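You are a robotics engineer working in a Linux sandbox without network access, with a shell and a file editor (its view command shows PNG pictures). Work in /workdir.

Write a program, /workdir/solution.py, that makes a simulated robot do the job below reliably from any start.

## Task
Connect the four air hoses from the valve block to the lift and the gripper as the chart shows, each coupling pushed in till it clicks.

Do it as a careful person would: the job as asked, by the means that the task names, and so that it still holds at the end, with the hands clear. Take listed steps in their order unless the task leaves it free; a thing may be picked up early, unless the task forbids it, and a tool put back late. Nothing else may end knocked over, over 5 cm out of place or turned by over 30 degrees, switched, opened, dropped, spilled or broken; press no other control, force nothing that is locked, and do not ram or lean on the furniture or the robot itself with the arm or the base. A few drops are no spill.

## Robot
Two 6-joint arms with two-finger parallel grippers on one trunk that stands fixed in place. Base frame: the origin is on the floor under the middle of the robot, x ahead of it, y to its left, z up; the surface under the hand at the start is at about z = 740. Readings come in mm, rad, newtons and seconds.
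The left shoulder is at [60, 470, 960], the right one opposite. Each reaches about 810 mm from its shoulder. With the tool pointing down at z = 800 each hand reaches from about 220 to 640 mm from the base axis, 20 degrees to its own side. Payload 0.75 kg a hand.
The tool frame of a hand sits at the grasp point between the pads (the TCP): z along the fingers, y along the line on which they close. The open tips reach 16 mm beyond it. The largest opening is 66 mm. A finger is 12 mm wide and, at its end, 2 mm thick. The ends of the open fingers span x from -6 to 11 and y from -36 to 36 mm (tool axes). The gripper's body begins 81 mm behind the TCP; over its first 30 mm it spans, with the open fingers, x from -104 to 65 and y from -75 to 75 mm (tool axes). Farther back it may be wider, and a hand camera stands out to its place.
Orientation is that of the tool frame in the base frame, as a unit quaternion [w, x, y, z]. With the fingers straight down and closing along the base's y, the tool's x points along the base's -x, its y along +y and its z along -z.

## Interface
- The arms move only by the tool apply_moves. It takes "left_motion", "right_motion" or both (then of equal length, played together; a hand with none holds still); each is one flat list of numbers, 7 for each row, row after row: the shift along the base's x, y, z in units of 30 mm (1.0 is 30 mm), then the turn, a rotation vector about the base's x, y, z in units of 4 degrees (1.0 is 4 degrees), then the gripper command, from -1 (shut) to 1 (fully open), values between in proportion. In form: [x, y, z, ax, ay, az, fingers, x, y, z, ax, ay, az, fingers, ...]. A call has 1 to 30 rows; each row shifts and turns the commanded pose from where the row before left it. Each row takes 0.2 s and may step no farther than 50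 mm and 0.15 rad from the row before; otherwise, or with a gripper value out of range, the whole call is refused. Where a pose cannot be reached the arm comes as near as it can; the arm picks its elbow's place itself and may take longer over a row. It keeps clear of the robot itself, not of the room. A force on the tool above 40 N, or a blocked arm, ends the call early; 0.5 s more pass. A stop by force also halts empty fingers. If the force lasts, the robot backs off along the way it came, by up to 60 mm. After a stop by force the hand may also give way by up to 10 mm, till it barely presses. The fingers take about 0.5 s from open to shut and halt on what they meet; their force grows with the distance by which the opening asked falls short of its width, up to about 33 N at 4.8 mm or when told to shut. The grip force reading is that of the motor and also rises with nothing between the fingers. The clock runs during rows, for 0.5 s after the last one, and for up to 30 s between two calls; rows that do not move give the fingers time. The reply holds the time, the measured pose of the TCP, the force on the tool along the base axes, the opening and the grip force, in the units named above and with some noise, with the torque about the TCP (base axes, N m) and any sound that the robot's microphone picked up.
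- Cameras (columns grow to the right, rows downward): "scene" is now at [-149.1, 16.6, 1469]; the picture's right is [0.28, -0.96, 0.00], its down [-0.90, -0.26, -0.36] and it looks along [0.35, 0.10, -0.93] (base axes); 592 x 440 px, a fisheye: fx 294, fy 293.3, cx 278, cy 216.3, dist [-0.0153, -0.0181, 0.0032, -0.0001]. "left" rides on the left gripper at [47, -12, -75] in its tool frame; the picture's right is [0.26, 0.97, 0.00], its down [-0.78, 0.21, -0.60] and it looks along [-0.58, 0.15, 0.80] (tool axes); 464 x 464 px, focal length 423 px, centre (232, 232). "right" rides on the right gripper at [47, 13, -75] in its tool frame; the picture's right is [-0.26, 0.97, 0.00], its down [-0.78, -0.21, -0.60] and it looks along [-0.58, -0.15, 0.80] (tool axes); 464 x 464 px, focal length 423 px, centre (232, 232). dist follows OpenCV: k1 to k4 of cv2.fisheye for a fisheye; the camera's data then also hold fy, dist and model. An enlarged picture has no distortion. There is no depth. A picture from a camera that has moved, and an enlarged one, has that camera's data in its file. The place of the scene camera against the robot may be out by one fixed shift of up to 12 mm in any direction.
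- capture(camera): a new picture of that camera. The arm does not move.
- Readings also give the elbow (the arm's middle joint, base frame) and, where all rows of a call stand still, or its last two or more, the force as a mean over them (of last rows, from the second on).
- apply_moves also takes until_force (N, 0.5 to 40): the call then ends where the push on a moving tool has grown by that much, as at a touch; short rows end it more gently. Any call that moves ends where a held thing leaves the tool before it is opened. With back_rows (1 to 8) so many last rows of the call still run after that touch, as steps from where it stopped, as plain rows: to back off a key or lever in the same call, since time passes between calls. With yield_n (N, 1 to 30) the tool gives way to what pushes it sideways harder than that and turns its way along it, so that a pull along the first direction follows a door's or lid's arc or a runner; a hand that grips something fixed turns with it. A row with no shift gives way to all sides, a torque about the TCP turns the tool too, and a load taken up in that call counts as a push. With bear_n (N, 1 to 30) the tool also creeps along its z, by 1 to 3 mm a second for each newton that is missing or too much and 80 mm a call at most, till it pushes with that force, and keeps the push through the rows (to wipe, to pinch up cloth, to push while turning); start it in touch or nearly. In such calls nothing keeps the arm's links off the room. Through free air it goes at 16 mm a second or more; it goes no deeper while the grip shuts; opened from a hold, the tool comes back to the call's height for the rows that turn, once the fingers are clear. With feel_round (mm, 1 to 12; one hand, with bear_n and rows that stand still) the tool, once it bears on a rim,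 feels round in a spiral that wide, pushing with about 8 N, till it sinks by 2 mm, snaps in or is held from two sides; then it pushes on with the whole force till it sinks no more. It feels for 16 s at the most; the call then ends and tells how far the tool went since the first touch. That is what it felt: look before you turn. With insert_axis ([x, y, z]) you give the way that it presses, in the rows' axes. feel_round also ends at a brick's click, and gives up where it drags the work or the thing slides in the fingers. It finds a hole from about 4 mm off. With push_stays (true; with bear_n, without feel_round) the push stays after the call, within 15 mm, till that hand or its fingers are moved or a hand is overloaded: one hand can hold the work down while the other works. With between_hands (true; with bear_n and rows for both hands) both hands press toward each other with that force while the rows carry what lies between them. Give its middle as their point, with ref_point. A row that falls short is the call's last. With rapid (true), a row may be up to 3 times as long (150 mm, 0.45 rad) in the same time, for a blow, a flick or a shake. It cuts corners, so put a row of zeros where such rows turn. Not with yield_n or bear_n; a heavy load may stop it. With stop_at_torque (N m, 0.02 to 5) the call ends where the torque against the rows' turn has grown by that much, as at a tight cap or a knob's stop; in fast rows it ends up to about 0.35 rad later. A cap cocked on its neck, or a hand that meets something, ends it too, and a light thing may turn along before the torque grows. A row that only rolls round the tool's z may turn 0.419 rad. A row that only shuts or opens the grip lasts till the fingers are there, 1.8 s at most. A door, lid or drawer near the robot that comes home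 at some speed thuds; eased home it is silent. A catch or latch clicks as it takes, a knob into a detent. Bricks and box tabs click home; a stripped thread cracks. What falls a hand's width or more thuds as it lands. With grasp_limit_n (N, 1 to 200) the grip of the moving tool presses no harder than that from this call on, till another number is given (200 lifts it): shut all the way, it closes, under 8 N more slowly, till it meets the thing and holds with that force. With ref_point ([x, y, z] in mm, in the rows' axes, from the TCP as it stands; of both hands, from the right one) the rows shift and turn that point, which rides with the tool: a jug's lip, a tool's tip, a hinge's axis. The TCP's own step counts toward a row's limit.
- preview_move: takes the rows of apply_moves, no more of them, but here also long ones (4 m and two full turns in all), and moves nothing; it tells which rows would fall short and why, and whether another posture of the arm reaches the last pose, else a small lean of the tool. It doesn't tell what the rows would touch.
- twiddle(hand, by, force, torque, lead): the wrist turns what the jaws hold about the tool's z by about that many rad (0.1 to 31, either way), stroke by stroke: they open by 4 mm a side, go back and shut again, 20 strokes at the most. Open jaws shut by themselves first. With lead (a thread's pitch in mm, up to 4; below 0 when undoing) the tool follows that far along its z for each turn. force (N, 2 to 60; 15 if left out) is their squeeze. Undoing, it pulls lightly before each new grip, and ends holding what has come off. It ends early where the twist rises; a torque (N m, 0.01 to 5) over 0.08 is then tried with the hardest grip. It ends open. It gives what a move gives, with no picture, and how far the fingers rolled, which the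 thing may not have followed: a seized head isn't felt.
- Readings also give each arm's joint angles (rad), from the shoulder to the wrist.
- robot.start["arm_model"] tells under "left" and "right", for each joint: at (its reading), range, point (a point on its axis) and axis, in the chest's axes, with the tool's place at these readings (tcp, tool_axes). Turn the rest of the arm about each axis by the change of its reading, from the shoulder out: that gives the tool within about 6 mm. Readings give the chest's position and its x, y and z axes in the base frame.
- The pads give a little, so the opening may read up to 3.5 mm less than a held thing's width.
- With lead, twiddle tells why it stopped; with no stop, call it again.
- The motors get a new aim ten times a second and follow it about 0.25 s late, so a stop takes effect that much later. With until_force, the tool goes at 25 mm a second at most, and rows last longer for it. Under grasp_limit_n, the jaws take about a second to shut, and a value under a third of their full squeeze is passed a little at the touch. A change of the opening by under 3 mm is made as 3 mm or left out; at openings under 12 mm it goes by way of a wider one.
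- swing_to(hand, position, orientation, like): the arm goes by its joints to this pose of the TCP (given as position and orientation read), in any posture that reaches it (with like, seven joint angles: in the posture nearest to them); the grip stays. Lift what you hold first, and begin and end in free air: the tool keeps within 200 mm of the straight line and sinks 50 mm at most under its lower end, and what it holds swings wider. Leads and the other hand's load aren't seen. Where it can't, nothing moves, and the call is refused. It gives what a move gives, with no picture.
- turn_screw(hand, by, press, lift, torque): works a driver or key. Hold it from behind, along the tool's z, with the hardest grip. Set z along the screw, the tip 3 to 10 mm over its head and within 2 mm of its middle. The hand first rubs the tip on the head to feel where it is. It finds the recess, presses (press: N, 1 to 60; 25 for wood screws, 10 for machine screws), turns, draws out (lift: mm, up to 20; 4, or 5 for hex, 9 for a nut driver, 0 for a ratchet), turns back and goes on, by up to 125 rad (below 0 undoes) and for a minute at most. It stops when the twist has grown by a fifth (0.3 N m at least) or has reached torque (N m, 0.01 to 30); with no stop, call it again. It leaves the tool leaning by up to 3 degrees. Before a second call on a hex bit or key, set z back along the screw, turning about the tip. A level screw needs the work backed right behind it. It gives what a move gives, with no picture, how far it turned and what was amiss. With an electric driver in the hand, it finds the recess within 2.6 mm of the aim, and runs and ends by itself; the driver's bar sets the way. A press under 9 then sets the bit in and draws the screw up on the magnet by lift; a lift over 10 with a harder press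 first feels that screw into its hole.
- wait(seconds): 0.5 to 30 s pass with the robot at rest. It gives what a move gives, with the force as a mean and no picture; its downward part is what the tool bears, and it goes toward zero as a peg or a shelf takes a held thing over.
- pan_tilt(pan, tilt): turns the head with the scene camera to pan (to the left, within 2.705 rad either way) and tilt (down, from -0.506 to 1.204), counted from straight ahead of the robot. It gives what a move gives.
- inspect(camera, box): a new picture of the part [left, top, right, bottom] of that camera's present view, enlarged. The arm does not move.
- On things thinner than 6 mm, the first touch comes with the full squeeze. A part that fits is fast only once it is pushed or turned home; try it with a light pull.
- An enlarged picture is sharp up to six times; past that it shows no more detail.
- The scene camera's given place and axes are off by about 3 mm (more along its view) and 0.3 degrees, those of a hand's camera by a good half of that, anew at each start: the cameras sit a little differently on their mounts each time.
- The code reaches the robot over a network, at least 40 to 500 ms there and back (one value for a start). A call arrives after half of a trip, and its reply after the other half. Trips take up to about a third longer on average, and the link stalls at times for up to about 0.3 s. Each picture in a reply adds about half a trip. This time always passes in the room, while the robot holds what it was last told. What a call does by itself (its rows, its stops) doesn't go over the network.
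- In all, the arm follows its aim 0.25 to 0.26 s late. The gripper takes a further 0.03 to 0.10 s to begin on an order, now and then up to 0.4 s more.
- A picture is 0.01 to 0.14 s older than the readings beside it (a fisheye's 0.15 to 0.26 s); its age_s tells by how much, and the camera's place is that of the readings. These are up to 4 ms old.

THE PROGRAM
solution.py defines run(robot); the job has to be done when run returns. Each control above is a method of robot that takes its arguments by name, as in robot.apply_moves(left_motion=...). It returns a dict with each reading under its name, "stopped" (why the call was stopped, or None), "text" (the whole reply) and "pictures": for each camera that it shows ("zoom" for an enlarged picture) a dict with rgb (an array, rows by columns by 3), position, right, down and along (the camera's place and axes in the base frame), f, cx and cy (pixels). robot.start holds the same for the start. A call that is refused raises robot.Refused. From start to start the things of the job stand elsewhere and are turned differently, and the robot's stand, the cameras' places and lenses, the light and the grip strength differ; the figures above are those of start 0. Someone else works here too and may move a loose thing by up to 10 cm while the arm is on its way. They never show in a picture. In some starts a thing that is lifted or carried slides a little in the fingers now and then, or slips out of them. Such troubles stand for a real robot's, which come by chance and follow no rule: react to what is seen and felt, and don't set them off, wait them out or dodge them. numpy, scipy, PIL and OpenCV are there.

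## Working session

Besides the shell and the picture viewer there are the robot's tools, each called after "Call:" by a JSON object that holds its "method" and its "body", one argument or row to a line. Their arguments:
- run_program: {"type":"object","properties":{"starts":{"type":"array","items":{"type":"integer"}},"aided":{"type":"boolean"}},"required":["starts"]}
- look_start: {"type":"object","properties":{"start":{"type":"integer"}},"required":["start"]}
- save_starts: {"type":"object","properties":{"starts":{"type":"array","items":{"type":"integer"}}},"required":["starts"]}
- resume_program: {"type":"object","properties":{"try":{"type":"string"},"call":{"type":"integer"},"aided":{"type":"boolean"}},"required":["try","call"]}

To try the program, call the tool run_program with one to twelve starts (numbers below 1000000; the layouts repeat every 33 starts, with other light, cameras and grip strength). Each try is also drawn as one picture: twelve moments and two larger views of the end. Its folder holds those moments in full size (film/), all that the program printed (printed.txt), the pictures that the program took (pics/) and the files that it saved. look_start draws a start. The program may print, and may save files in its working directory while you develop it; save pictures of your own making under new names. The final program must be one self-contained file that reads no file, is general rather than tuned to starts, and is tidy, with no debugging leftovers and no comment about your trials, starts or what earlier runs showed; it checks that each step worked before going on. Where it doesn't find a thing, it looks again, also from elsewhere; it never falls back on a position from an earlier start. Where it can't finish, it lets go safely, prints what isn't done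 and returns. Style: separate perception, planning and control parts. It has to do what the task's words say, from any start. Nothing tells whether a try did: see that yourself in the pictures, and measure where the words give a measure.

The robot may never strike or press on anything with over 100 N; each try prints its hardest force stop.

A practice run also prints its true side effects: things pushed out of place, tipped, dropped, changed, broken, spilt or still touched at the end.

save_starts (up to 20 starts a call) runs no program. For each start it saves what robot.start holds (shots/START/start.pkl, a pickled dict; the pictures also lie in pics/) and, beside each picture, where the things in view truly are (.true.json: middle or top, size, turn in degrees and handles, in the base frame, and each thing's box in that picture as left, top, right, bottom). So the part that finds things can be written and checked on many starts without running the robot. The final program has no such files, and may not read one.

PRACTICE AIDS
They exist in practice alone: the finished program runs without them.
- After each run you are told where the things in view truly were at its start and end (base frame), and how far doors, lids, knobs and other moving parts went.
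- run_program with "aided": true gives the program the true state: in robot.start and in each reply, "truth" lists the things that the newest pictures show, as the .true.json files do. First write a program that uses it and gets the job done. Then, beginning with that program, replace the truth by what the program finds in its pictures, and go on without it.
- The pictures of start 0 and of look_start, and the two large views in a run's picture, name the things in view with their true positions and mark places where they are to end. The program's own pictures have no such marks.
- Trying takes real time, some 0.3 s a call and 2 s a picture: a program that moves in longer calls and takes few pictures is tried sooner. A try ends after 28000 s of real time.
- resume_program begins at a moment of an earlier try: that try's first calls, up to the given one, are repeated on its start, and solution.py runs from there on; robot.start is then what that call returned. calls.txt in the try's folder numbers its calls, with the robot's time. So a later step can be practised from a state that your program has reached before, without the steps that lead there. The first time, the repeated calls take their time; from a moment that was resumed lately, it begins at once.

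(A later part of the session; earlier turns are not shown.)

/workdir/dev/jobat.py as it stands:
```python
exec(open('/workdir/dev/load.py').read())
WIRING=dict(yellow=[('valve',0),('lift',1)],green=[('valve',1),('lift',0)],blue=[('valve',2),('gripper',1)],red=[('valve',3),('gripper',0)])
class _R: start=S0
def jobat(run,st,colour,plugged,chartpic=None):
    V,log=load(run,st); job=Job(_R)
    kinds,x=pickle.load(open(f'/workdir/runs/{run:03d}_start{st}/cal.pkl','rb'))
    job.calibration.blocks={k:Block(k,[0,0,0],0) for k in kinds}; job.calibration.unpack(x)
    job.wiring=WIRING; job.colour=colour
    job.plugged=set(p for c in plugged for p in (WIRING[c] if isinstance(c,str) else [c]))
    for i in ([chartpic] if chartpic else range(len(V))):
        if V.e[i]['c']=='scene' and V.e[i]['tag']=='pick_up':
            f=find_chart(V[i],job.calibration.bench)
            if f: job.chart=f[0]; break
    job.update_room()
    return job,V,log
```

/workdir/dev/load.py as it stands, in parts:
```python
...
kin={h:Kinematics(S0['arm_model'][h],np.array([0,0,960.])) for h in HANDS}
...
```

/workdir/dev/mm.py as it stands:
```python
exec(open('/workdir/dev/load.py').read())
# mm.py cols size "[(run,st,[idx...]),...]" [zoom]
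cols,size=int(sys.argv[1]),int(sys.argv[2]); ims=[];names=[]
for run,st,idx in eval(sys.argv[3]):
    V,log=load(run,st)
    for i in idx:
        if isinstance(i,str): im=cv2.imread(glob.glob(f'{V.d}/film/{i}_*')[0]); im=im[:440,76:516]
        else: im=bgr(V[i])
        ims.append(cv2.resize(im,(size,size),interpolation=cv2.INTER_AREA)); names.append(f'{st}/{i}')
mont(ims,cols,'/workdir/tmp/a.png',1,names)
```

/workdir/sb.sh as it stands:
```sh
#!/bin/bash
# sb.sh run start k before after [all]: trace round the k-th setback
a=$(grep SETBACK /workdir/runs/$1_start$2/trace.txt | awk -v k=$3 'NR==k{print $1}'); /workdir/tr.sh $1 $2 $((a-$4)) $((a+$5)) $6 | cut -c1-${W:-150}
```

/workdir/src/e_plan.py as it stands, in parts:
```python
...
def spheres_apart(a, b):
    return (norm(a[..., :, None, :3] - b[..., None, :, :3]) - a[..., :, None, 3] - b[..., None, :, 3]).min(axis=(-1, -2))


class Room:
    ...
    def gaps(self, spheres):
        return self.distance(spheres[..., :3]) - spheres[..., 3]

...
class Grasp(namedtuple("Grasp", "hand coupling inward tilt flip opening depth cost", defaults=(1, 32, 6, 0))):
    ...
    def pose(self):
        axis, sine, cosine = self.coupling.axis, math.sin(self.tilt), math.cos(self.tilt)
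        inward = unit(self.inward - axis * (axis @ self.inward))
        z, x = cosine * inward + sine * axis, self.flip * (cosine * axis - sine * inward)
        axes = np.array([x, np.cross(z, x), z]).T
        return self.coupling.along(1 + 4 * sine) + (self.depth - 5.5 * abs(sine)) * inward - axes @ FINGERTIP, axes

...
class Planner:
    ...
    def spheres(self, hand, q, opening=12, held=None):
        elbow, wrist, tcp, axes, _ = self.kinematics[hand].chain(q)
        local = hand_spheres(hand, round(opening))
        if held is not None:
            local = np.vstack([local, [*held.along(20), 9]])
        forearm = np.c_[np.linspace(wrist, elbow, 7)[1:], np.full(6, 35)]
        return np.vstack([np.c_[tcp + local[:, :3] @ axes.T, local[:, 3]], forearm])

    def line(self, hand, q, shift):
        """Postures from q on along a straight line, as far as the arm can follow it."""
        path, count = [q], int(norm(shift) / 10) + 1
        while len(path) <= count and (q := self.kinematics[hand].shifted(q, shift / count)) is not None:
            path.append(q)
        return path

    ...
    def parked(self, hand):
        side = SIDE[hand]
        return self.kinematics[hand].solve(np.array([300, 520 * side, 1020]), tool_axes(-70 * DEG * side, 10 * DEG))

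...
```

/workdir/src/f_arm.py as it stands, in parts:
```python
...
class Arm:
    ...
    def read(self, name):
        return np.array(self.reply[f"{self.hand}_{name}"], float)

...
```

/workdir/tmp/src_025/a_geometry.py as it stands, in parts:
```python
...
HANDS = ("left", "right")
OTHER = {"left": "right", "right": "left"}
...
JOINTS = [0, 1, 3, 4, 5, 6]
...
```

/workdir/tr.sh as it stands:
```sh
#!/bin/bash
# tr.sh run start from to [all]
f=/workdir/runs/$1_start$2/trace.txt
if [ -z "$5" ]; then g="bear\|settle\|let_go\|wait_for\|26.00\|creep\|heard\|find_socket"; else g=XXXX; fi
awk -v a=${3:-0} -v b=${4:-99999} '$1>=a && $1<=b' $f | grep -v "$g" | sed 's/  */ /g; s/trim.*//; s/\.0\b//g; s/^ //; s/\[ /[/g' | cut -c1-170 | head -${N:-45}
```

Call:
{"method": "run_program", "body": {
  "starts": [32,23,9,102,104,105,106,109,110,113,114,119],
  "aided": true
}}

```text
start 32: the program ran to its end; ended at 1034 s after 455 calls; force stops 0; side effects: none; picture: runs/026_start32/film.png
truly, at the start (base frame, mm): yellow hose middle [529.0, 264.0, 743.0]; yellow coupling middle [418.0, 277.0, 746.0], turned -84.0 degrees; yellow coupling middle [424.0, 226.0, 746.0], turned -84.0 degrees; green hose middle [403.0, -365.0, 743.0]; green coupling middle [293.0, -331.0, 746.0], turned -82.0 degrees; green coupling middle [301.0, -382.0, 746.0], turned -82.0 degrees; blue hose middle [475.0, 149.0, 743.0]; blue coupling middle [365.0, 126.0, 746.0], turned -65.0 degrees; blue coupling middle [387.0, 79.0, 746.0], turned -65.0 degrees; red hose middle [561.0, -601.0, 743.0]; red coupling middle [468.0, -539.0, 746.0], turned -110.0 degrees; red coupling middle [450.0, -588.0, 746.0], turned -110.0 degrees; hose chart middle [691.0, -192.0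, 873.0], turned -94.0 degrees
truly, at the end (base frame, mm): yellow hose middle [478.0, -99.0, 819.0]; yellow coupling middle [534.0, -65.0, 808.0], turned -154.0 degrees; yellow coupling middle [389.0, -44.0, 808.0], turned -27.0 degrees; green hose middle [490.0, -33.0, 829.0]; green coupling middle [389.0, 12.0, 807.0], turned 165.0 degrees; green coupling middle [534.0, -115.0, 808.0], turned -87.0 degrees; blue hose middle [450.0, -198.0, 826.0]; blue coupling middle [534.0, -165.0, 808.0], turned 113.0 degrees; blue coupling middle [389.0, -264.0, 808.0], turned 74.0 degrees; red hose middle [462.0, -236.0, 882.0]; red coupling middle [534.0, -215.0, 808.0], turned -42.0 degrees; red coupling middle [389.0, -208.0, 808.0], turned -165.0 degrees
blue hose: the fingers didn't close on what they were after
All four hoses are connected.

start 23: the program ran to its end; ended at 1045 s after 509 calls; force stops 0; side effects: none; picture: runs/026_start23/film.png
truly, at the start (base frame, mm): yellow hose middle [530.0, 382.0, 743.0]; yellow coupling middle [427.0, 338.0, 746.0], turned -80.0 degrees; green hose middle [455.0, -330.0, 743.0]; green coupling middle [352.0, -287.0, 746.0], turned -100.0 degrees; green coupling middle [344.0, -338.0, 746.0], turned -100.0 degrees; blue hose middle [517.0, 168.0, 743.0]; blue coupling middle [420.0, 217.0, 746.0], turned -108.0 degrees; blue coupling middle [404.0, 167.0, 746.0], turned -108.0 degrees; red hose middle [526.0, -407.0, 743.0]; red coupling middle [414.0, -403.0, 746.0], turned -79.0 degrees
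truly, at the end (base frame, mm): yellow hose middle [526.0, 79.0, 841.0]; yellow coupling middle [584.0, 35.0, 808.0], turned -125.0 degrees; green hose middle [556.0, 79.0, 840.0]; green coupling middle [439.0, 112.0, 808.0], turned -144.0 degrees; green coupling middle [584.0, -15.0, 808.0], turned -84.0 degrees; blue hose middle [549.0, -147.0, 829.0]; blue coupling middle [584.0, -65.0, 808.0], turned -96.0 degrees; blue coupling middle [439.0, -164.0, 808.0], turned -46.0 degrees; red hose middle [521.0, -72.0, 813.0]; red coupling middle [439.0, -108.0, 808.0], turned 164.0 degrees; red coupling middle [584.0, -115.0, 808.0], turned -1.0 degrees
All four hoses are connected.

start 9: the program ran to its end; ended at 1045 s after 483 calls; force stops 0; side effects: none; picture: runs/026_start9/film.png
truly, at the start (base frame, mm): yellow hose middle [422.0, 267.0, 743.0]; yellow coupling middle [310.0, 258.0, 746.0], turned -72.0 degrees; yellow coupling middle [327.0, 209.0, 746.0], turned -72.0 degrees; green hose middle [513.0, -334.0, 743.0]; green coupling middle [409.0, -375.0, 746.0], turned -55.0 degrees; green coupling middle [438.0, -418.0, 746.0], turned -55.0 degrees; blue hose middle [408.0, 106.0, 743.0]; blue coupling middle [308.0, 154.0, 746.0], turned -102.0 degrees; blue coupling middle [297.0, 103.0, 746.0], turned -102.0 degrees; red hose middle [380.0, -475.0, 743.0]; red coupling middle [270.0, -455.0, 746.0], turned -87.0 degrees; red coupling middle [273.0, -507.0, 746.0], turned -87.0 degrees; hose chart middle [723.0, -6.0, 873.0], turned -83.0 degrees
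truly, at the end (base frame, mm): yellow hose middle [428.0, -86.0, 819.0]; yellow coupling middle [484.0, -65.0, 808.0], turned 167.0 degrees; yellow coupling middle [339.0, -44.0, 808.0], turned 68.0 degrees; green hose middle [426.0, -48.0, 886.0]; green coupling middle [484.0, -115.0, 808.0], turned -72.0 degrees; green coupling middle [339.0, 12.0, 808.0], turned 161.0 degrees; blue hose middle [431.0, -218.0, 826.0]; blue coupling middle [484.0, -165.0, 808.0], turned 62.0 degrees; blue coupling middle [339.0, -264.0, 808.0], turned 34.0 degrees; red hose middle [427.0, -158.0, 825.0]; red coupling middle [484.0, -215.0, 808.0], turned -44.0 degrees; red coupling middle [339.0, -208.0, 808.0], turned 157.0 degrees
All four hoses are connected.

start 102: the program ran to its end; ended at 1836 s after 717 calls; force stops 0; side effects: none; picture: runs/026_start102/film.png
truly, at the start (base frame, mm): yellow hose middle [495.0, 457.0, 743.0]; yellow coupling middle [385.0, 481.0, 746.0], turned -89.0 degrees; yellow coupling middle [386.0, 429.0, 746.0], turned -89.0 degrees; green hose middle [477.0, -220.0, 743.0]; green coupling middle [369.0, -192.0, 746.0], turned -91.0 degrees; green coupling middle [367.0, -244.0, 746.0], turned -91.0 degrees; blue hose middle [399.0, 249.0, 743.0]; blue coupling middle [319.0, 328.0, 746.0], turned -121.0 degrees; blue coupling middle [292.0, 283.0, 746.0], turned -121.0 degrees; red hose middle [511.0, -339.0, 743.0]; red coupling middle [399.0, -335.0, 746.0], turned -79.0 degrees; red coupling middle [409.0, -386.0, 746.0], turned -79.0 degrees
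truly, at the end (base frame, mm): yellow hose middle [430.0, 61.0, 817.0]; yellow coupling middle [339.0, 106.0, 808.0], turned 25.0 degrees; yellow coupling middle [484.0, 85.0, 808.0], turned -107.0 degrees; green hose middle [394.0, 67.0, 815.0]; green coupling middle [484.0, 35.0, 808.0], turned 30.0 degrees; blue hose middle [433.0, -86.0, 823.0]; blue coupling middle [484.0, -15.0, 808.0], turned -100.0 degrees; blue coupling middle [339.0, -114.0, 808.0], turned 156.0 degrees; red hose middle [440.0, -71.0, 864.0]; red coupling middle [484.0, -65.0, 808.0], turned -27.0 degrees; red coupling middle [339.0, -58.0, 808.0], turned -162.0 degrees
yellow hose: let go for practice
yellow hose: the fingers didn't close on what they were after
green hose: let go for practice
red hose: unfit for practice
red hose: the fingers didn't close on what they were after
blue hose: let go for practice
All four hoses are connected.

start 104: the program ran to its end; ended at 1383 s after 594 calls; force stops 0; side effects: air blue hose is still touched; picture: runs/026_start104/film.png
truly, at the start (base frame, mm): yellow hose middle [463.0, 312.0, 743.0]; yellow coupling middle [365.0, 366.0, 746.0], turned -105.0 degrees; yellow coupling middle [351.0, 316.0, 746.0], turned -105.0 degrees; green hose middle [446.0, -306.0, 743.0]; green coupling middle [335.0, -319.0, 746.0], turned -70.0 degrees; green coupling middle [353.0, -367.0, 746.0], turned -70.0 degrees; blue hose middle [490.0, 184.0, 743.0]; blue coupling middle [381.0, 208.0, 746.0], turned -89.0 degrees; blue coupling middle [382.0, 156.0, 746.0], turned -89.0 degrees; red hose middle [405.0, -538.0, 743.0]; red coupling middle [315.0, -473.0, 746.0], turned -112.0 degrees; red coupling middle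 [295.0, -521.0, 746.0], turned -112.0 degrees; notebook middle [749.0, -540.0, 746.0], turned -96.0 degrees; hose chart middle [750.0, -61.0, 873.0], turned -86.0 degrees
truly, at the end (base frame, mm): yellow hose middle [463.0, 312.0, 743.0]; yellow coupling middle [365.0, 366.0, 746.0], turned -105.0 degrees; yellow coupling middle [351.0, 316.0, 746.0], turned -105.0 degrees; green hose middle [446.0, -306.0, 743.0]; green coupling middle [335.0, -319.0, 746.0], turned -70.0 degrees; green coupling middle [353.0, -367.0, 746.0], turned -70.0 degrees; blue hose middle [456.0, -52.0, 956.0]; blue coupling middle [484.0, -115.0, 808.0], turned -110.0 degrees; blue coupling middle [387.0, -56.0, 974.0], turned -65.0 degrees; red hose middle [437.0, -158.0, 826.0]; red coupling middle [484.0, -165.0, 808.0], turned -125.0 degrees; red coupling middle [339.0, -158.0, 808.0], turned 153.0 degrees; hose chart middle [750.0, -61.0, 873.0], turned -86.0 degrees
red hose: let go for practice
blue hose: let go for practice
blue hose: the fingers didn't close on what they were after
blue hose: the fingers didn't close on what they were after
blue hose: the fingers didn't close on what they were after
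blue hose: no clear way for the arms
blue hose: no clear way for the arms
blue hose: the fingers didn't close on what they were after
cut off by the development guard

start 105: the program ran to its end; ended at 1594 s after 703 calls; force stops 3, the hardest at 40 N; side effects: air green hose is still touched; picture: runs/026_start105/film.png
truly, at the start (base frame, mm): yellow hose middle [515.0, 454.0, 743.0]; yellow coupling middle [403.0, 459.0, 746.0], turned -79.0 degrees; yellow coupling middle [413.0, 408.0, 746.0], turned -79.0 degrees; green hose middle [472.0, -312.0, 743.0]; green coupling middle [386.0, -240.0, 746.0], turned -117.0 degrees; green coupling middle [363.0, -287.0, 746.0], turned -117.0 degrees; blue hose middle [490.0, 262.0, 743.0]; blue coupling middle [422.0, 270.0, 746.0], turned -100.0 degrees; blue coupling middle [413.0, 218.0, 746.0], turned -100.0 degrees; red hose middle [430.0, -424.0, 743.0]; red coupling middle [350.0, -346.0, 746.0], turned -121.0 degrees; red coupling middle [323.0, -391.0, 746.0], turned -121.0 degrees; hose chart middle [641.0, 123.0, 873.0], turned -81.0 degrees
truly, at the end (base frame, mm): yellow hose middle [519.0, 159.0, 782.0]; yellow coupling middle [496.0, 271.0, 746.0], turned -141.0 degrees; yellow coupling middle [474.0, 205.0, 747.0], turned 157.0 degrees; green hose middle [413.0, 97.0, 968.0]; green coupling middle [482.0, 37.0, 809.0], turned -30.0 degrees; green coupling middle [383.0, 147.0, 975.0], turned 126.0 degrees; blue hose middle [419.0, -94.0, 816.0]; blue coupling middle [339.0, -114.0, 808.0], turned -90.0 degrees; blue coupling middle [484.0, -15.0, 808.0], turned -15.0 degrees; red hose middle [439.0, -50.0, 841.0]; red coupling middle [339.0, -58.0, 808.0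], turned 131.0 degrees; red coupling middle [484.0, -65.0, 808.0], turned -29.0 degrees; hose chart middle [641.0, 123.0, 873.0], turned -81.0 degrees
yellow hose: let go for practice
yellow hose: the fingers didn't close on what they were after
yellow hose: the fingers didn't close on what they were after
yellow hose: the fingers didn't close on what they were after
yellow hose: no clear way for the arms
green hose: let go for practice
red hose: stopped in row 8 (left hand): the force on the tool passed its limit at 40 N (the readings are from after the stop); the commanded pose is now the measured one
red hose: stopped in row 3 (left hand): the force on the tool passed its limit at 40 N (the readings are from after the stop); the commanded pose is now the measured one
red hose: unfit for practice
blue hose: let go for practice
yellow hose: a coupling has come loose
yellow hose: a coupling has come loose
cut off by the development guard

start 106: the program ran to its end; ended at 1254 s after 548 calls; force stops 0; side effects: air green hose is still touched; picture: runs/026_start106/film.png
truly, at the start (base frame, mm): yellow hose middle [471.0, 380.0, 743.0]; yellow coupling middle [368.0, 336.0, 746.0], turned -54.0 degrees; yellow coupling middle [399.0, 294.0, 746.0], turned -54.0 degrees; green hose middle [338.0, -306.0, 743.0]; green coupling middle [233.0, -345.0, 746.0], turned -57.0 degrees; green coupling middle [262.0, -388.0, 746.0], turned -57.0 degrees; blue hose middle [341.0, 189.0, 743.0]; red hose middle [437.0, -495.0, 743.0]; red coupling middle [347.0, -427.0, 746.0], turned -114.0 degrees; red coupling middle [327.0, -475.0, 746.0], turned -114.0 degrees; hose chart middle [624.0, 46.0, 873.0], turned -80.0 degrees
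truly, at the end (base frame, mm): yellow hose middle [358.0, -49.0, 815.0]; yellow coupling middle [289.0, 6.0, 808.0], turned 90.0 degrees; yellow coupling middle [434.0, -15.0, 808.0], turned -132.0 degrees; green hose middle [364.0, -27.0, 936.0]; green coupling middle [297.0, -39.0, 966.0], turned 117.0 degrees; green coupling middle [434.0, -65.0, 808.0], turned -81.0 degrees; blue hose middle [353.0, -150.0, 816.0]; blue coupling middle [434.0, -115.0, 808.0], turned 41.0 degrees; red hose middle [340.0, -212.0, 826.0]; red coupling middle [434.0, -165.0, 808.0], turned -25.0 degrees; red coupling middle [289.0, -159.0, 809.0], turned 78.0 degrees; hose chart middle [624.0, 46.0, 873.0], turned -80.0 degrees
red hose: let go for practice
blue hose: let go for practice
yellow hose: let go for practice
green hose: let go for practice
green hose: the fingers didn't close on what they were after
green hose: no clear way for the arms
green hose: no clear way for the arms
green hose: no clear way for the arms
green hose: no clear way for the arms
green hose: no clear way for the arms
cut off by the development guard

start 109: the program ran to its end; ended at 2001 s after 837 calls; force stops 0; side effects: air blue hose is still touched; picture: runs/026_start109/film.png
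truly, at the start (base frame, mm): yellow hose middle [430.0, 322.0, 743.0]; yellow coupling middle [352.0, 402.0, 746.0], turned -123.0 degrees; yellow coupling middle [324.0, 359.0, 746.0], turned -123.0 degrees; green hose middle [419.0, -309.0, 743.0]; green coupling middle [323.0, -252.0, 746.0], turned -108.0 degrees; green coupling middle [307.0, -301.0, 746.0], turned -108.0 degrees; blue hose middle [563.0, 242.0, 743.0]; blue coupling middle [453.0, 217.0, 746.0], turned -64.0 degrees; blue coupling middle [476.0, 171.0, 746.0], turned -64.0 degrees; red hose middle [525.0, -444.0, 743.0]; red coupling middle [431.0, -383.0, 746.0], turned -109.0 degrees
truly, at the end (base frame, mm): yellow hose middle [500.0, 132.0, 840.0]; yellow coupling middle [389.0, 106.0, 808.0], turned -24.0 degrees; yellow coupling middle [534.0, 85.0, 808.0], turned -91.0 degrees; green hose middle [471.0, 110.0, 821.0]; green coupling middle [389.0, 162.0, 808.0], turned 106.0 degrees; green coupling middle [534.0, 35.0, 808.0], turned 23.0 degrees; blue hose middle [488.0, -67.0, 895.0]; blue coupling middle [534.0, -15.0, 808.0], turned -101.0 degrees; blue coupling middle [392.0, -59.0, 957.0], turned -28.0 degrees; red hose middle [480.0, -81.0, 837.0]; red coupling middle [534.0, -65.0, 808.0], turned -174.0 degrees; red coupling middle [389.0, -58.0, 808.0], turned 21.0 degrees; hose chart middle [785.0, -26.0, 873.0], turned -99.0 degrees
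yellow hose: let go for practice
yellow hose: the coupling isn't where it was
green hose: let go for practice
red hose: let go for practice
blue hose: let go for practice
blue hose: the fingers didn't close on what they were after
blue hose: stopped in row 16 (right hand): the arm was blocked; the commanded pose is now the measured one
blue hose: stopped in row 12 (right hand): the arm was blocked; the commanded pose is now the measured one
red hose: a coupling has come loose
red hose: the coupling isn't where it was
red hose: the coupling has shifted in the fingers
blue hose: a coupling has come loose
red hose: a coupling has come loose
cut off by the development guard

start 110: the program ran to its end; ended at 1140 s after 487 calls; force stops 0; side effects: air yellow hose is still touched; air red hose is still touched; picture: runs/026_start110/film.png
truly, at the start (base frame, mm): yellow hose middle [422.0, 305.0, 743.0]; yellow coupling middle [328.0, 367.0, 746.0], turned -110.0 degrees; yellow coupling middle [310.0, 318.0, 746.0], turned -110.0 degrees; green hose middle [473.0, -281.0, 743.0]; green coupling middle [363.0, -299.0, 746.0], turned -67.0 degrees; green coupling middle [383.0, -347.0, 746.0], turned -67.0 degrees; blue hose middle [553.0, 179.0, 743.0]; blue coupling middle [455.0, 152.0, 746.0], turned -75.0 degrees; blue coupling middle [468.0, 102.0, 746.0], turned -75.0 degrees; red hose middle [584.0, -391.0, 743.0]; red coupling middle [477.0, -359.0, 746.0], turned -93.0 degrees; hose chart middle [738.0, 8.0, 873.0], turned -82.0 degrees
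truly, at the end (base frame, mm): yellow hose middle [429.0, 47.0, 919.0]; yellow coupling middle [389.0, 56.0, 808.0], turned -27.0 degrees; yellow coupling middle [414.0, -17.0, 876.0], turned -40.0 degrees; green hose middle [473.0, -281.0, 743.0]; green coupling middle [363.0, -299.0, 746.0], turned -67.0 degrees; green coupling middle [383.0, -347.0, 746.0], turned -67.0 degrees; blue hose middle [489.0, -138.0, 816.0]; blue coupling middle [534.0, -65.0, 808.0], turned -156.0 degrees; blue coupling middle [389.0, -164.0, 808.0], turned 69.0 degrees; red hose middle [441.0, -59.0, 891.0]; red coupling middle [533.0, -114.0, 808.0], turned -120.0 degrees; red coupling middle [389.0, -106.0, 813.0], turned 157.0 degrees; hose chart middle [738.0, 8.0, 873.0], turned -82.0 degrees
red hose: unfit for practice
blue hose: let go for practice
yellow hose: let go for practice
yellow hose: the fingers didn't close on what they were after
yellow hose: stopped in row 10 (right hand): the arm was blocked; the commanded pose is now the measured one
yellow hose: stopped in row 8 (right hand): the arm was blocked; the commanded pose is now the measured one
yellow hose: stopped in row 8 (right hand): the arm was blocked; the commanded pose is now the measured one
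yellow hose: stopped in row 8 (right hand): the arm was blocked; the commanded pose is now the measured one
yellow hose: stopped in row 9 (right hand): the arm was blocked; the commanded pose is now the measured one
cut off by the development guard

start 113: the program ran to its end; ended at 438 s after 183 calls; force stops 0; side effects: air red hose is still touched; picture: runs/026_start113/film.png
truly, at the start (base frame, mm): yellow hose middle [456.0, 265.0, 743.0]; yellow coupling middle [365.0, 331.0, 746.0], turned -113.0 degrees; yellow coupling middle [345.0, 283.0, 746.0], turned -113.0 degrees; green hose middle [499.0, -309.0, 743.0]; green coupling middle [388.0, -308.0, 746.0], turned -77.0 degrees; green coupling middle [399.0, -358.0, 746.0], turned -77.0 degrees; blue hose middle [453.0, 124.0, 743.0]; blue coupling middle [353.0, 174.0, 746.0], turned -103.0 degrees; blue coupling middle [341.0, 123.0, 746.0], turned -103.0 degrees; red hose middle [448.0, -482.0, 743.0]; red coupling middle [338.0, -461.0, 746.0], turned -87.0 degrees; red coupling middle [341.0, -513.0, 746.0], turned -87.0 degrees; hose chart middle [714.0, -180.0, 873.0], turned -81.0 degrees; notebook middle [749.0, -540.0, 746.0], turned -96.0 degrees
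truly, at the end (base frame, mm): yellow hose middle [456.0, 265.0, 743.0]; yellow coupling middle [365.0, 331.0, 746.0], turned -113.0 degrees; yellow coupling middle [345.0, 283.0, 746.0], turned -113.0 degrees; green hose middle [499.0, -309.0, 743.0]; blue hose middle [453.0, 124.0, 743.0]; blue coupling middle [353.0, 174.0, 746.0], turned -103.0 degrees; red hose middle [328.0, -67.0, 940.0]; red coupling middle [278.0, -47.0, 988.0], turned 151.0 degrees
red hose: unfit for practice
red hose: the coupling isn't where it was
red hose: no clear way for the arms
red hose: no clear way for the arms
red hose: no clear way for the arms
red hose: no clear way for the arms
red hose: no clear way for the arms
cut off by the development guard

start 114: the program ran to its end; ended at 1716 s after 770 calls; force stops 0; side effects: none; picture: runs/026_start114/film.png
truly, at the start (base frame, mm): yellow hose middle [432.0, 378.0, 743.0]; yellow coupling middle [324.0, 349.0, 746.0], turned -62.0 degrees; yellow coupling middle [349.0, 303.0, 746.0], turned -62.0 degrees; green hose middle [412.0, -311.0, 743.0]; green coupling middle [302.0, -297.0, 746.0], turned -84.0 degrees; green coupling middle [307.0, -349.0, 746.0], turned -84.0 degrees; blue hose middle [439.0, 202.0, 743.0]; blue coupling middle [334.0, 242.0, 746.0], turned -98.0 degrees; blue coupling middle [327.0, 191.0, 746.0], turned -98.0 degrees; red hose middle [433.0, -515.0, 743.0]; hose chart middle [680.0, -174.0, 873.0], turned -108.0 degrees
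truly, at the end (base frame, mm): yellow hose middle [430.0, 15.0, 803.0]; yellow coupling middle [484.0, -15.0, 808.0], turned -69.0 degrees; yellow coupling middle [339.0, 6.0, 808.0], turned 66.0 degrees; green hose middle [442.0, 18.0, 824.0]; green coupling middle [339.0, 62.0, 808.0], turned 103.0 degrees; green coupling middle [484.0, -65.0, 808.0], turned -83.0 degrees; blue hose middle [379.0, -134.0, 868.0]; blue coupling middle [484.0, -115.0, 808.0], turned 166.0 degrees; red hose middle [427.0, -208.0, 845.0]; red coupling middle [484.0, -165.0, 808.0], turned -76.0 degrees; red coupling middle [339.0, -158.0, 808.0], turned 153.0 degrees
red hose: let go for practice
red hose: the coupling has shifted in the fingers
blue hose: let go for practice
yellow hose: unfit for practice
green hose: let go for practice
All four hoses are connected.

start 119: the program ran to its end; ended at 861 s after 367 calls; force stops 1, the hardest at 40 N; side effects: air blue hose is still touched; air red hose is still touched; picture: runs/026_start119/film.png
truly, at the start (base frame, mm): yellow hose middle [359.0, 352.0, 743.0]; yellow coupling middle [249.0, 375.0, 746.0], turned -88.0 degrees; yellow coupling middle [250.0, 323.0, 746.0], turned -88.0 degrees; green hose middle [502.0, -313.0, 743.0]; green coupling middle [407.0, -282.0, 746.0], turned -91.0 degrees; green coupling middle [406.0, -334.0, 746.0], turned -91.0 degrees; blue hose middle [445.0, 249.0, 743.0]; blue coupling middle [334.0, 259.0, 746.0], turned -82.0 degrees; blue coupling middle [341.0, 208.0, 746.0], turned -82.0 degrees; red hose middle [392.0, -420.0, 743.0]; red coupling middle [298.0, -361.0, 746.0], turned -109.0 degrees; red coupling middle [281.0, -410.0, 746.0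], turned -109.0 degrees; hose chart middle [711.0, -154.0, 873.0], turned -110.0 degrees
truly, at the end (base frame, mm): yellow hose middle [359.0, 352.0, 743.0]; yellow coupling middle [249.0, 375.0, 746.0], turned -88.0 degrees; yellow coupling middle [250.0, 323.0, 746.0], turned -88.0 degrees; green hose middle [502.0, -313.0, 743.0]; green coupling middle [407.0, -282.0, 746.0], turned -91.0 degrees; green coupling middle [406.0, -334.0, 746.0], turned -91.0 degrees; blue hose middle [404.0, -95.0, 878.0]; blue coupling middle [390.0, -55.0, 844.0], turned -90.0 degrees; blue coupling middle [339.0, -164.0, 808.0], turned 29.0 degrees; red hose middle [412.0, -69.0, 862.0]; red coupling middle [483.0, -114.0, 809.0], turned -1.0 degrees; red coupling middle [339.0, -108.0, 808.0], turned 125.0 degrees; hose chart middle [711.0, -154.0, 873.0], turned -110.0 degrees
red hose: unfit for practice
red hose: the fingers didn't close on what they were after
red hose: the fingers didn't close on what they were after
blue hose: let go for practice
blue hose: stopped in row 14 (right hand): the force on the tool passed its limit at 40 N (the readings are from after the stop); the commanded pose is now the measured one
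blue hose: stopped in row 14 (right hand): the arm was blocked; the commanded pose is now the measured one
cut off by the development guard
```

```bash
cd /workdir && cp -r src tmp/src_026 && for d in runs/026_start*; do awk -v d=${d##*start} '/ take +G/{t=$0} / hand_over| follow_hose| take_other_end| search_bench/{m=$4} / grip .* 0 ->/{ if(t~/\]L[0-9]/ || m=="hand_over" || m=="follow_hose"){sub(/ \(V.*/,"",t); sub(/.* take +/,"",t); if(t!="")print d,$1,substr(m,1,4),t,$8}; t=""}' $d/trace.txt; done | sed 's/  */ /g; s/\[ /[/g; s/\.[0-9]\]\[/][/; s/ in\[[^]]*\]//; s/\([0-9][0-9]\)\.[0-9]*/\1/g' | cut -c1-120
```

```text
102 116 foll G(r t25 f1 o32 d10 c38 C[417 43 787 ][-0.21 0. -0.98]L80) 0.00
102 135 foll G(l t25 f1 o22 d10 c47 C[426 52 777][0.15 0.9 -0.41]L125) 1.80
102 149 hand G(r t35 f1 o32 d6 c4.1 C[278 67 915][0.25 -0.59 -0.76]) 11
102 380 hand G(l t0 f1 o32 d10 c2.1 C[445 174 921][0.28 -0.04 0.96]L35) 2.10
102 404 hand G(r t0 f1 o32 d10 c54 C[304 -72 1018][-0.95 0.24 0.19]L65) 1.80
102 421 hand G(l t35 f1 o32 d6 c10 C[353 -9.1 976][0.83 0.09 -0.55]) 0.00
102 443 hand G(l t35 f1 o32 d6 c6.3 C[357 -18 976][0.83 -0.01 -0.56]) 10
102 601 foll G(r t21 f1 o32 d6 c7.7 C[511 -275 743 ][-0.88 -0.48 0.01]) 12
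104 297 foll G(r t25 f1 o32 d10 c60 C[422 -188 789][-0.23 0.57 -0.79]L95) 1.90
104 312 hand G(l t35 f1 o32 d6 c103 C[347 -71 912][0.57 0.47 -0.67]) 10
104 333 hand G(r t0 f1 o32 d10 c2.5 C[298 110 939][-0.55 0.83 -0.03]L35) 1.80
104 352 hand G(l t0 f1 o32 d10 c54 C[334 -1.4 1011][-0.01 -0.7 0.71]L65) 1.90
104 371 hand G(r t35 f1 o32 d6 c3.0 C[304 -77 935 ][0.6 -0.49 -0.63]) 12
104 500 foll G(r t-25 f1 o32 d10 c52 C[400 -154 784][-0.63 0.25 0.74]L35) 1.90
104 514 hand G(l t-25 f1 o32 d10 c66 C[396 -58 978][-0.43 0.86 0.27]L110) 11
104 532 hand G(l t-25 f1 o32 d10 c67 C[397 -65 977][-0.54 0.79 0.29]L125) 0.00
104 550 hand G(l t-25 f1 o32 d10 c66 C[390 -59 969][-0.53 0.79 0.32]L110) 11
104 577 hand G(l t0 f1 o32 d10 c55 C[401 -22 1021][-0.9 0.43 0.08]L65) 0.30
104 594 hand G(l t-25 f1 o32 d10 c57 C[394 -17 1018 ][-0.91 0.39 0.13]L65) 1.30
105 139 foll G(l t0 f1 o32 d10 c36 C[450 52 798][0.29 0.57 -0.77]L65) 0.00
105 160 foll G(r t25 f1 o32 d10 c37 C[456 61 804][0.04 0.18 -0.98]L65) 0.00
105 180 foll G(l t-10 f1 o32 d6 c203 C[442 102 788][-0.82 0.57 0.01]) 11
105 196 hand G(r t0 f1 o32 d10 c1.7 C[426 -144 936][0.82 -0.45 0.36]L35) 2.10
105 216 hand G(l t21 f1 o22 d6 c7.4 C[296 75 964][0.23 0.71 -0.66]) 0.00
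105 240 hand G(l t21 f1 o32 d6 c4.5 C[297 71 965][0.2 0.71 -0.67]) 11
105 469 hand G(l t0 f1 o32 d10 c3.4 C[448 176 910][0.32 0.08 0.94]L50) 1.80
105 488 hand G(r t0 f1 o32 d10 c57 C[303 -92 1028][-0.47 0.77 0.42]L95) 1.60
105 509 hand G(l t35 f1 o32 d6 c6.0 C[317 16 896][-0.04 0.91 -0.41]) 11
105 650 foll G(r t28 f1 o22 d6 c9.4 C[335 -89 788][-0.33 -0.9 -0.27]) 11
106 122 foll G(r t21 f1 o22 d6 c10 C[354 -14 745][0.7 0.71 -0.04]) 12
106 225 foll G(r t25 f-1 o32 d10 c39 C[449 -132 810][0.72 0.66 -0.21]L50) 2.00
106 247 hand G(l t35 f1 o32 d6 c3.6 C[297 -28 922][0.28 0.27 -0.92]) 11
106 483 foll G(r t10 f-1 o32 d6 c203 C[327 -19 747][-0.97 0.24 0.08]) 12
106 501 hand G(l t0 f1 o32 d10 c1.8 C[262 24 950][0.8 0.59 0.06]L35) 1.80
106 523 hand G(r t0 f1 o32 d10 c53 C[303 19 968][-0.23 -0.96 0.16]L35) 0.00
109 123 foll G(r t25 f1 o32 d10 c37 C[541 61 825][0.44 -0.15 -0.89]L65) 2.10
109 154 hand G(l t35 f1 o32 d6 c9.7 C[319 57 967][0.67 0.5 -0.55]) 12
109 269 foll G(r t25 f1 o32 d10 c34 C[529 22 837][0.44 -0.28 -0.85]L35) 3.00
109 282 hand G(l t35 f1 o32 d6 c6.3 C[288 61 983][-0.06 0.57 -0.82]) 12
109 539 foll G(r t0 f1 o32 d6 c42 C[490 -119 748 ][-0.81 -0.58 -0.13]L50) 7.80
109 566 foll G(r t-25 f1 o32 d6 c46 C[480 -117 747][-0.81 -0.58 -0.01]L50) 2.30
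109 590 hand G(l t35 f1 o32 d6 c6.9 C[373 -8.3 972][-0.25 -0.32 -0.91]) 12
109 668 foll G(r t35 f1 o32 d6 c4.2 C[382 -85 806][-0.07 0.11 -0.99]) 10
109 693 hand G(l t0 f1 o32 d10 c1.8 C[302 17 946][-0.78 0.43 -0.45]L35) 1.60
109 711 hand G(r t35 f1 o32 d6 c3.1 C[298 -49 954][0.2 -0.12 -0.97]) 10
109 769 foll G(r t25 f1 o32 d6 c40 C[456 -108 751][-0.67 0.73 -0.14]L80) 2.10
109 786 hand G(l t35 f1 o32 d6 c3.8 C[430 -47 912][0.44 -0.11 -0.89]) 11
109 835 foll G(l t25 f-1 o32 d10 c39 C[420 -20 767][-0.99 -0.05 -0.16]L35) 1.80
110 114 hand G(l t0 f1 o32 d10 c2.2 C[450 169 922 ][0.17 -0.07 0.98]L35) 1.90
110 133 hand G(r t35 f1 o32 d6 c3.4 C[316 -75 983][0.64 -0.69 -0.34]) 11
110 306 foll G(r t35 f1 o32 d6 c3.4 C[295 -148 751][-0.31 -0.88 -0.36]) 11
110 443 foll G(l t25 f1 o32 d10 c37 C[509 29 810][0.01 -0.11 -0.99]L65) 0.00
110 465 foll G(r t0 f1 o32 d10 c35 C[461 -33 761][-0.67 -0.59 -0.45]L65) 1.80
113 137 hand G(l t0 f1 o32 d10 c2.1 C[400 126 926][0.5 0.32 0.81]L35) 2.20
114 232 foll G(l t25 f1 o32 d10 c41 C[426 -138 798][-0.29 0.02 -0.96]L95) 2.20
114 250 hand G(r t28 f1 o32 d6 c4.2 C[341 -93 910 ][0.39 -0.58 -0.72]) 10
114 279 hand G(l t-25 f1 o32 d6 c8.0 C[418 92 939][-0.18 0.98 0.11]L35) 2.20
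114 295 hand G(r t21 f1 o32 d6 c5.4 C[302 14 961][0.32 -0.5 -0.8 ]) 12
114 548 hand G(r t0 f1 o32 d10 c2.1 C[453 -171 930][-0.29 0.21 0.93]L35) 2.50
114 573 hand G(l t21 f1 o32 d6 c5.0 C[333 96 1005][0.09 0.97 0.23]) 10
114 739 foll G(l t35 f1 o32 d6 c4.3 C[440 135 749 ][-0.95 -0.1 -0.3 ]) 12
119 114 hand G(l t0 f1 o32 d10 c2.3 C[447 171 919][0.22 -0.08 0.97]L35) 3.10
119 143 hand G(r t0 f1 o32 d10 c53 C[310 -72 1009][-0.14 0.99 0.05]L50) 0.00
119 162 hand G(r t0 f1 o32 d10 c53 C[327 -45 997][-0.65 -0.71 0.27]L50) 0.00
119 182 hand G(r t-25 f1 o32 d10 c59 C[345 -14 963][-0.33 -0.78 0.53]L95) 2.00
119 199 hand G(l t35 f1 o32 d6 c4.9 C[321 -37 880][-0.02 -0.46 -0.89]) 11
119 350 sear G(r t25 f1 o32 d6 c232 C[531 -88 797][0.42 0.9 0.05]L65) 3.70
32 66 take G(l t0 f1 o32 d10 c52 C[334 -67 1025][0.07 -0. -1. ]L35) 1.90
32 105 hand G(r t35 f1 o32 d6 c3.4 C[363 -69 933][-0.17 0.28 -0.94]) 12
32 184 take G(l t0 f1 o32 d10 c52 C[342 -64 1025 ][0.32 0.03 -0.95]L35) 1.50
32 205 take G(l t0 f1 o32 d10 c52 C[339 -63 1023][0.32 0.03 -0.95]L35) 1.80
32 251 hand G(r t35 f1 o32 d6 c4.0 C[324 -50 930][-0.15 -0.27 -0.95]) 12
9 189 take G(l t0 f1 o32 d10 c52 C[349 -104 1023][0.19 -0.26 -0.95]L35) 2.00
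9 222 hand G(r t35 f1 o32 d6 c3.8 C[281 -50 902][-0.18 -0.23 -0.96]) 12
```

```bash
cd /workdir; for f in runs/0{19,20,21,22,23,24,25,26}_start*/trace.txt; do awk -v d=${f:5:12} '/ (take_other_end|take|plug|hand_over|lay_down|pick_up|recover|wait_for_rest|look_for) /{m=$4" "$5; t=$2} /connect/{c=$5;np=0} /push_home.*True/{np++} / grip .* 0 ->/{g=$2} /SETBACK.*(left the tool|slipped)/{print d,c,"plugged",np,"in",m,"+"int($2-t)"s; since grip",int($2-g),$5,$6,$7,$8,$9}' $f; done; ls -d runs/0{19,20,21,22,23,24,25,26}_start* | wc -l
```

```text
023_start18/ yellow plugged 0 in take G(l +19s; since grip 1 stopped in row 6 (left
024_start12/ blue plugged 0 in plug left +10s; since grip 11 stopped in row 10 (left
024_start23/ green plugged 0 in take G(r +19s; since grip 2 stopped in row 11 (right
025_start32/ red plugged 0 in recover  +3s; since grip 58 stopped in row 9 (left
47awk: fatal: cannot open file `runs/019_start*/trace.txt' for reading: No such file or directory
awk: fatal: cannot open file `runs/022_start*/trace.txt' for reading: No such file or directory
```

```bash
cd /workdir && W=170 N=9 ./sb.sh 026 113 2 22 3; cat > tmp/t.py <<'EOF'
exec(open('/workdir/dev/jobat.py').read())
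for st,col,port,n,taker in ((113,'red',[('valve',3)],180,'right'),(106,'green',['red','blue','yellow',('valve',1)],545,'right')):
    job,V,log=jobat(26,st,col,port); pl=job.planner
    e=[e for e in log if e['n']<=n and e['kind']!='pic'][-1]
    q={h:np.array(e['r'][h+'_joint angles'])[JOINTS] for h in HANDS}
    print({h:(kin[h].pose(q[h])[0].round(),kin[h].pose(q[h])[1][:,2]) for h in HANDS})
    o=pl.spheres(OTHER[taker],q[OTHER[taker]])
    print([int(spheres_apart(pl.spheres(taker,p,32),o)) for p in np.linspace(q[taker],pl.parked(taker),25)[:12]])
    print([int(spheres_apart(pl.spheres(taker,p,32),o)) for p in pl.line(taker,q[taker],-100*kin[taker].pose(q[taker])[1][:,2])])
    print([int(pl.room.gaps(pl.spheres(taker,p,32)).min()) for p in np.linspace(q[taker],pl.parked(taker),25)[:12]])
EOF
python3 tmp/t.py; python3 dev/mm.py 4 400 "[(26,113,['11']),(26,110,['11']),(26,119,['11']),(26,104,['11'])]"
```

```text
137 325.1 p43 grip left 0 -> 2.20 miss[0.5 0.5 1. ]
141 338 p43 check_hold left -> None tilt0.1 along2.2 tip[29.3 -0.1 6.9]
141 338 p43 hand_over left
156 393.6 p48 look_for right [292.9 -0.1 958.4] 200 -> ( (C[278.5 -47.8 988.1][-0.32 -0.94 -0.08] C[274.2 -75.8 995.9][-0.15 -0.92 0.37])) 
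156 393.6 p48 trace_hose red C[278.5 -47.8 988.1][-0.32 -0.94 -0.08] 736.67 -> x.x..xxxxxxxxx.xxxxxxxxxxxxxxxx......[nan nan nan]
156 393.6 p48 trace_hose red C[274.2 -75.8 995.9][-0.15 -0.92 0.37] 736.67 -> xxxxxx..xxxxxxxx.xxxxxxxxxxxxxxxx....[nan nan nan]
156 393.6 p48 take G(r in[0.94 -0.25 -0.24] t21 f1 o32 d6 c7.5 C[274.2 -75.8 995.9][-0.15 -0.92 0.37]) 
159 405.8 p49 SETBACK the coupling isn't where it was
159 405.8 p49 recover 
{'left': (array([ 300.,   -0., 1035.]), array([-0.06, -0.85, -0.52])), 'right': (array([ 192.,  -24., 1005.]), array([ 0.82, -0.57, -0.08]))}
[66, 27, 13, -5, -13, -19, 3, 34, 65, 98, 136, 171]
[66]
[99, 109, 120, 133, 150, 168, 187, 186, 181, 171, 169, 173]
{'left': (array([ 310.,  -11., 1023.]), array([-0.  , -0.84, -0.54])), 'right': (array([130.,  54., 952.]), array([ 0.94, -0.2 ,  0.27]))}
[119, 80, 53, 18, -5, -18, -24, -34, -15, 17, 64, 111]
[119]
[18, 30, 43, 57, 68, 72, 93, 101, 99, 105, 114, 125]
```

View /workdir/tmp/a.png

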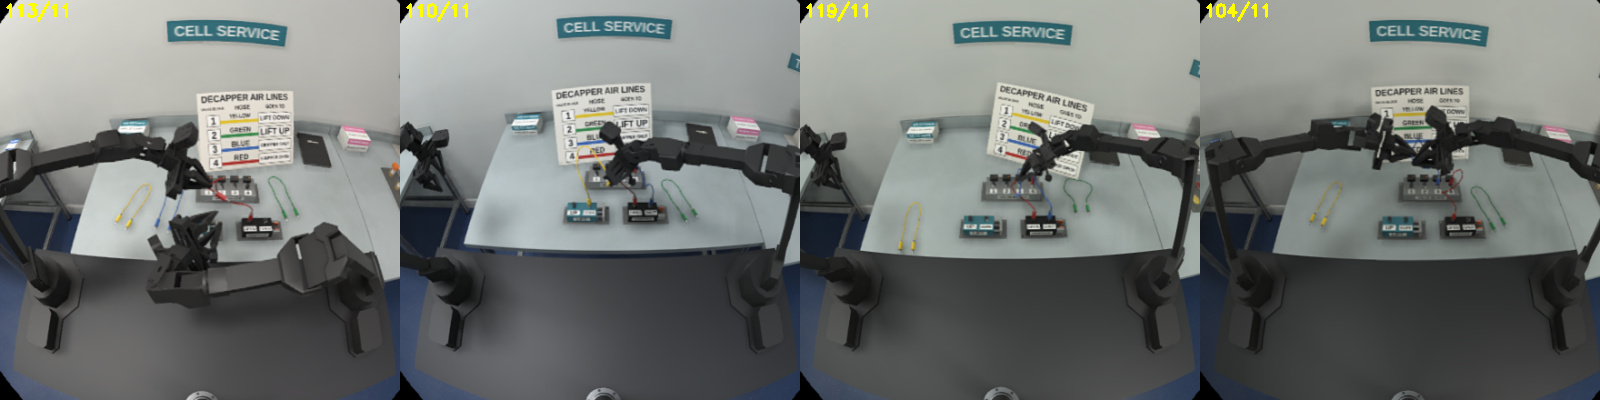

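```bash
cd /workdir && W=150 N=14 ./sb.sh 026 110 1 0 40 | cut -c1-190; W=150 N=14 ./sb.sh 026 119 1 0 50 | grep "take\|look" | cut -c1-190
```

```text
94 221.6 p35 INJECT unfit
94 221.6 p35 SETBACK unfit for practice
94 221.6 p35 recover 
99 229.6 p36 check_hold right -> None tilt28.1 along2.9 tip[26.9 -1.6 25.2]
99 229.6 p36 hand_over right
108 259.1 p39 trace_hose (V36 V37 V38) red C[449. 152.9 893.3][-0.06 -0.11 -0.99] 739.36 -> .x.xxxxxxx.xxxxxxxxxxxxxxxxx.xxxxxxxx[490. -108. 768.]
108 259.1 p39 take G(l in[-0.11 -0.99 -0.05] t0 f1 o32 d10 c2.2 C[450.9 169.8 922. ][0.17 -0.07 0.98]L35) (V36 V37 V38)
114 281.5 p39 grip left 0 -> 1.90 miss[-0.2 -1. 0. ]
119 296.8 p39 check_hold left -> None tilt-0.1 along0.8 tip[30.7 -0.1 5.6]
119 296.8 p39 hand_over left
127 333.9 p41 look_for right [290. -40. 957.1] 200 -> ((V39 V40) (C[316.2 -75.3 983.7][0.64 -0.69 -0.34])) 
127 333.9 p41 trace_hose (V39 V40) red C[316.2 -75.3 983.7][0.64 -0.69 -0.34] 735.36 -> .xx....xxxxxxxxxxxx..................[nan nan nan]
127 333.9 p41 take G(r in[0.73 0.68 -0. ] t35 f1 o32 d6 c3.4 C[316.2 -75.3 983.7][0.64 -0.69 -0.34]) (V39 V40)
133 348.3 p42 grip right 0 -> 11.00 miss[0.3 0.8 0.4]
108 232.5 p40 take G(l in[-0.33 -0.94 -0. ] t0 f1 o32 d10 c2.3 C[447. 171.7 919.1][0.22 -0.08 0.97]L35) (V37 V38 V39)
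133 316.5 p45 look_for right [289.2 -39.5 956.7] 200 -> ( (C[286. -83.4 1016.8][-0.12 -0.82 0.56])) 
133 316.5 p45 take G(r in[0.99 0.14 0. ] t0 f1 o32 d10 c53.1 C[310.9 -72.9 1009.6][-0.14 0.99 0.05]L50) 
```

```bash
cd /workdir; ls; wc -l src/*.py; cat mk.sh; ls dev runs | head -150
```

```text
dev
exp.py
mk.sh
mont.py
old
pics
runs
sb.sh
shots
show.py
solution.py
src
start0
tmp
tr.sh
   163 src/a_geometry.py
   159 src/b_parts.py
   227 src/c_view.py
   392 src/d_hoses.py
   399 src/e_plan.py
   246 src/f_arm.py
   552 src/g_job.py
  2138 total
#!/bin/bash
cd /workdir; if [ "$1" = final ]; then cat src/*.py > solution.py; else cat src/*.py dev/trace.py $@ > solution.py; fi; python3 -m pyflakes solution.py 2>/dev/null | head; python3 -c "import ast;ast.parse(open('solution.py').read())"
dev:
__pycache__
base.py
bias.py
common.py
depths.py
drops.py
ed.py
fetchtest.py
heldtest.py
ins.py
jobat.py
load.py
looks.py
mm.py
plan_test.py
quads.py
rd.py
rec.py
regrasp.py
socks.py
trace.py
tracetest.py

runs:
002_start1
004_start0
005_start0
006_start0
007_start0
008_start0
008_start17
008_start18
008_start7
009_start0
009_start17
009_start18
009_start7
010_start0
011_start0
012_start0
013_start0
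014_start0
014_start1
015_start0
016_start0
017_start0
018_start0
019_start0
020_start0
021_start0
021_start17
022_start17
023_start0
023_start11
023_start17
023_start18
023_start2
023_start8
024_start1
024_start12
024_start13
024_start16
024_start19
024_start21
024_start23
024_start25
024_start27
024_start28
024_start32
024_start4
025_start102
025_start104
025_start105
025_start106
025_start108
025_start109
025_start12
025_start19
025_start21
025_start27
025_start32
025_start4
026_start102
026_start104
026_start105
026_start106
026_start109
026_start110
026_start113
026_start114
026_start119
026_start23
026_start32
026_start9
```

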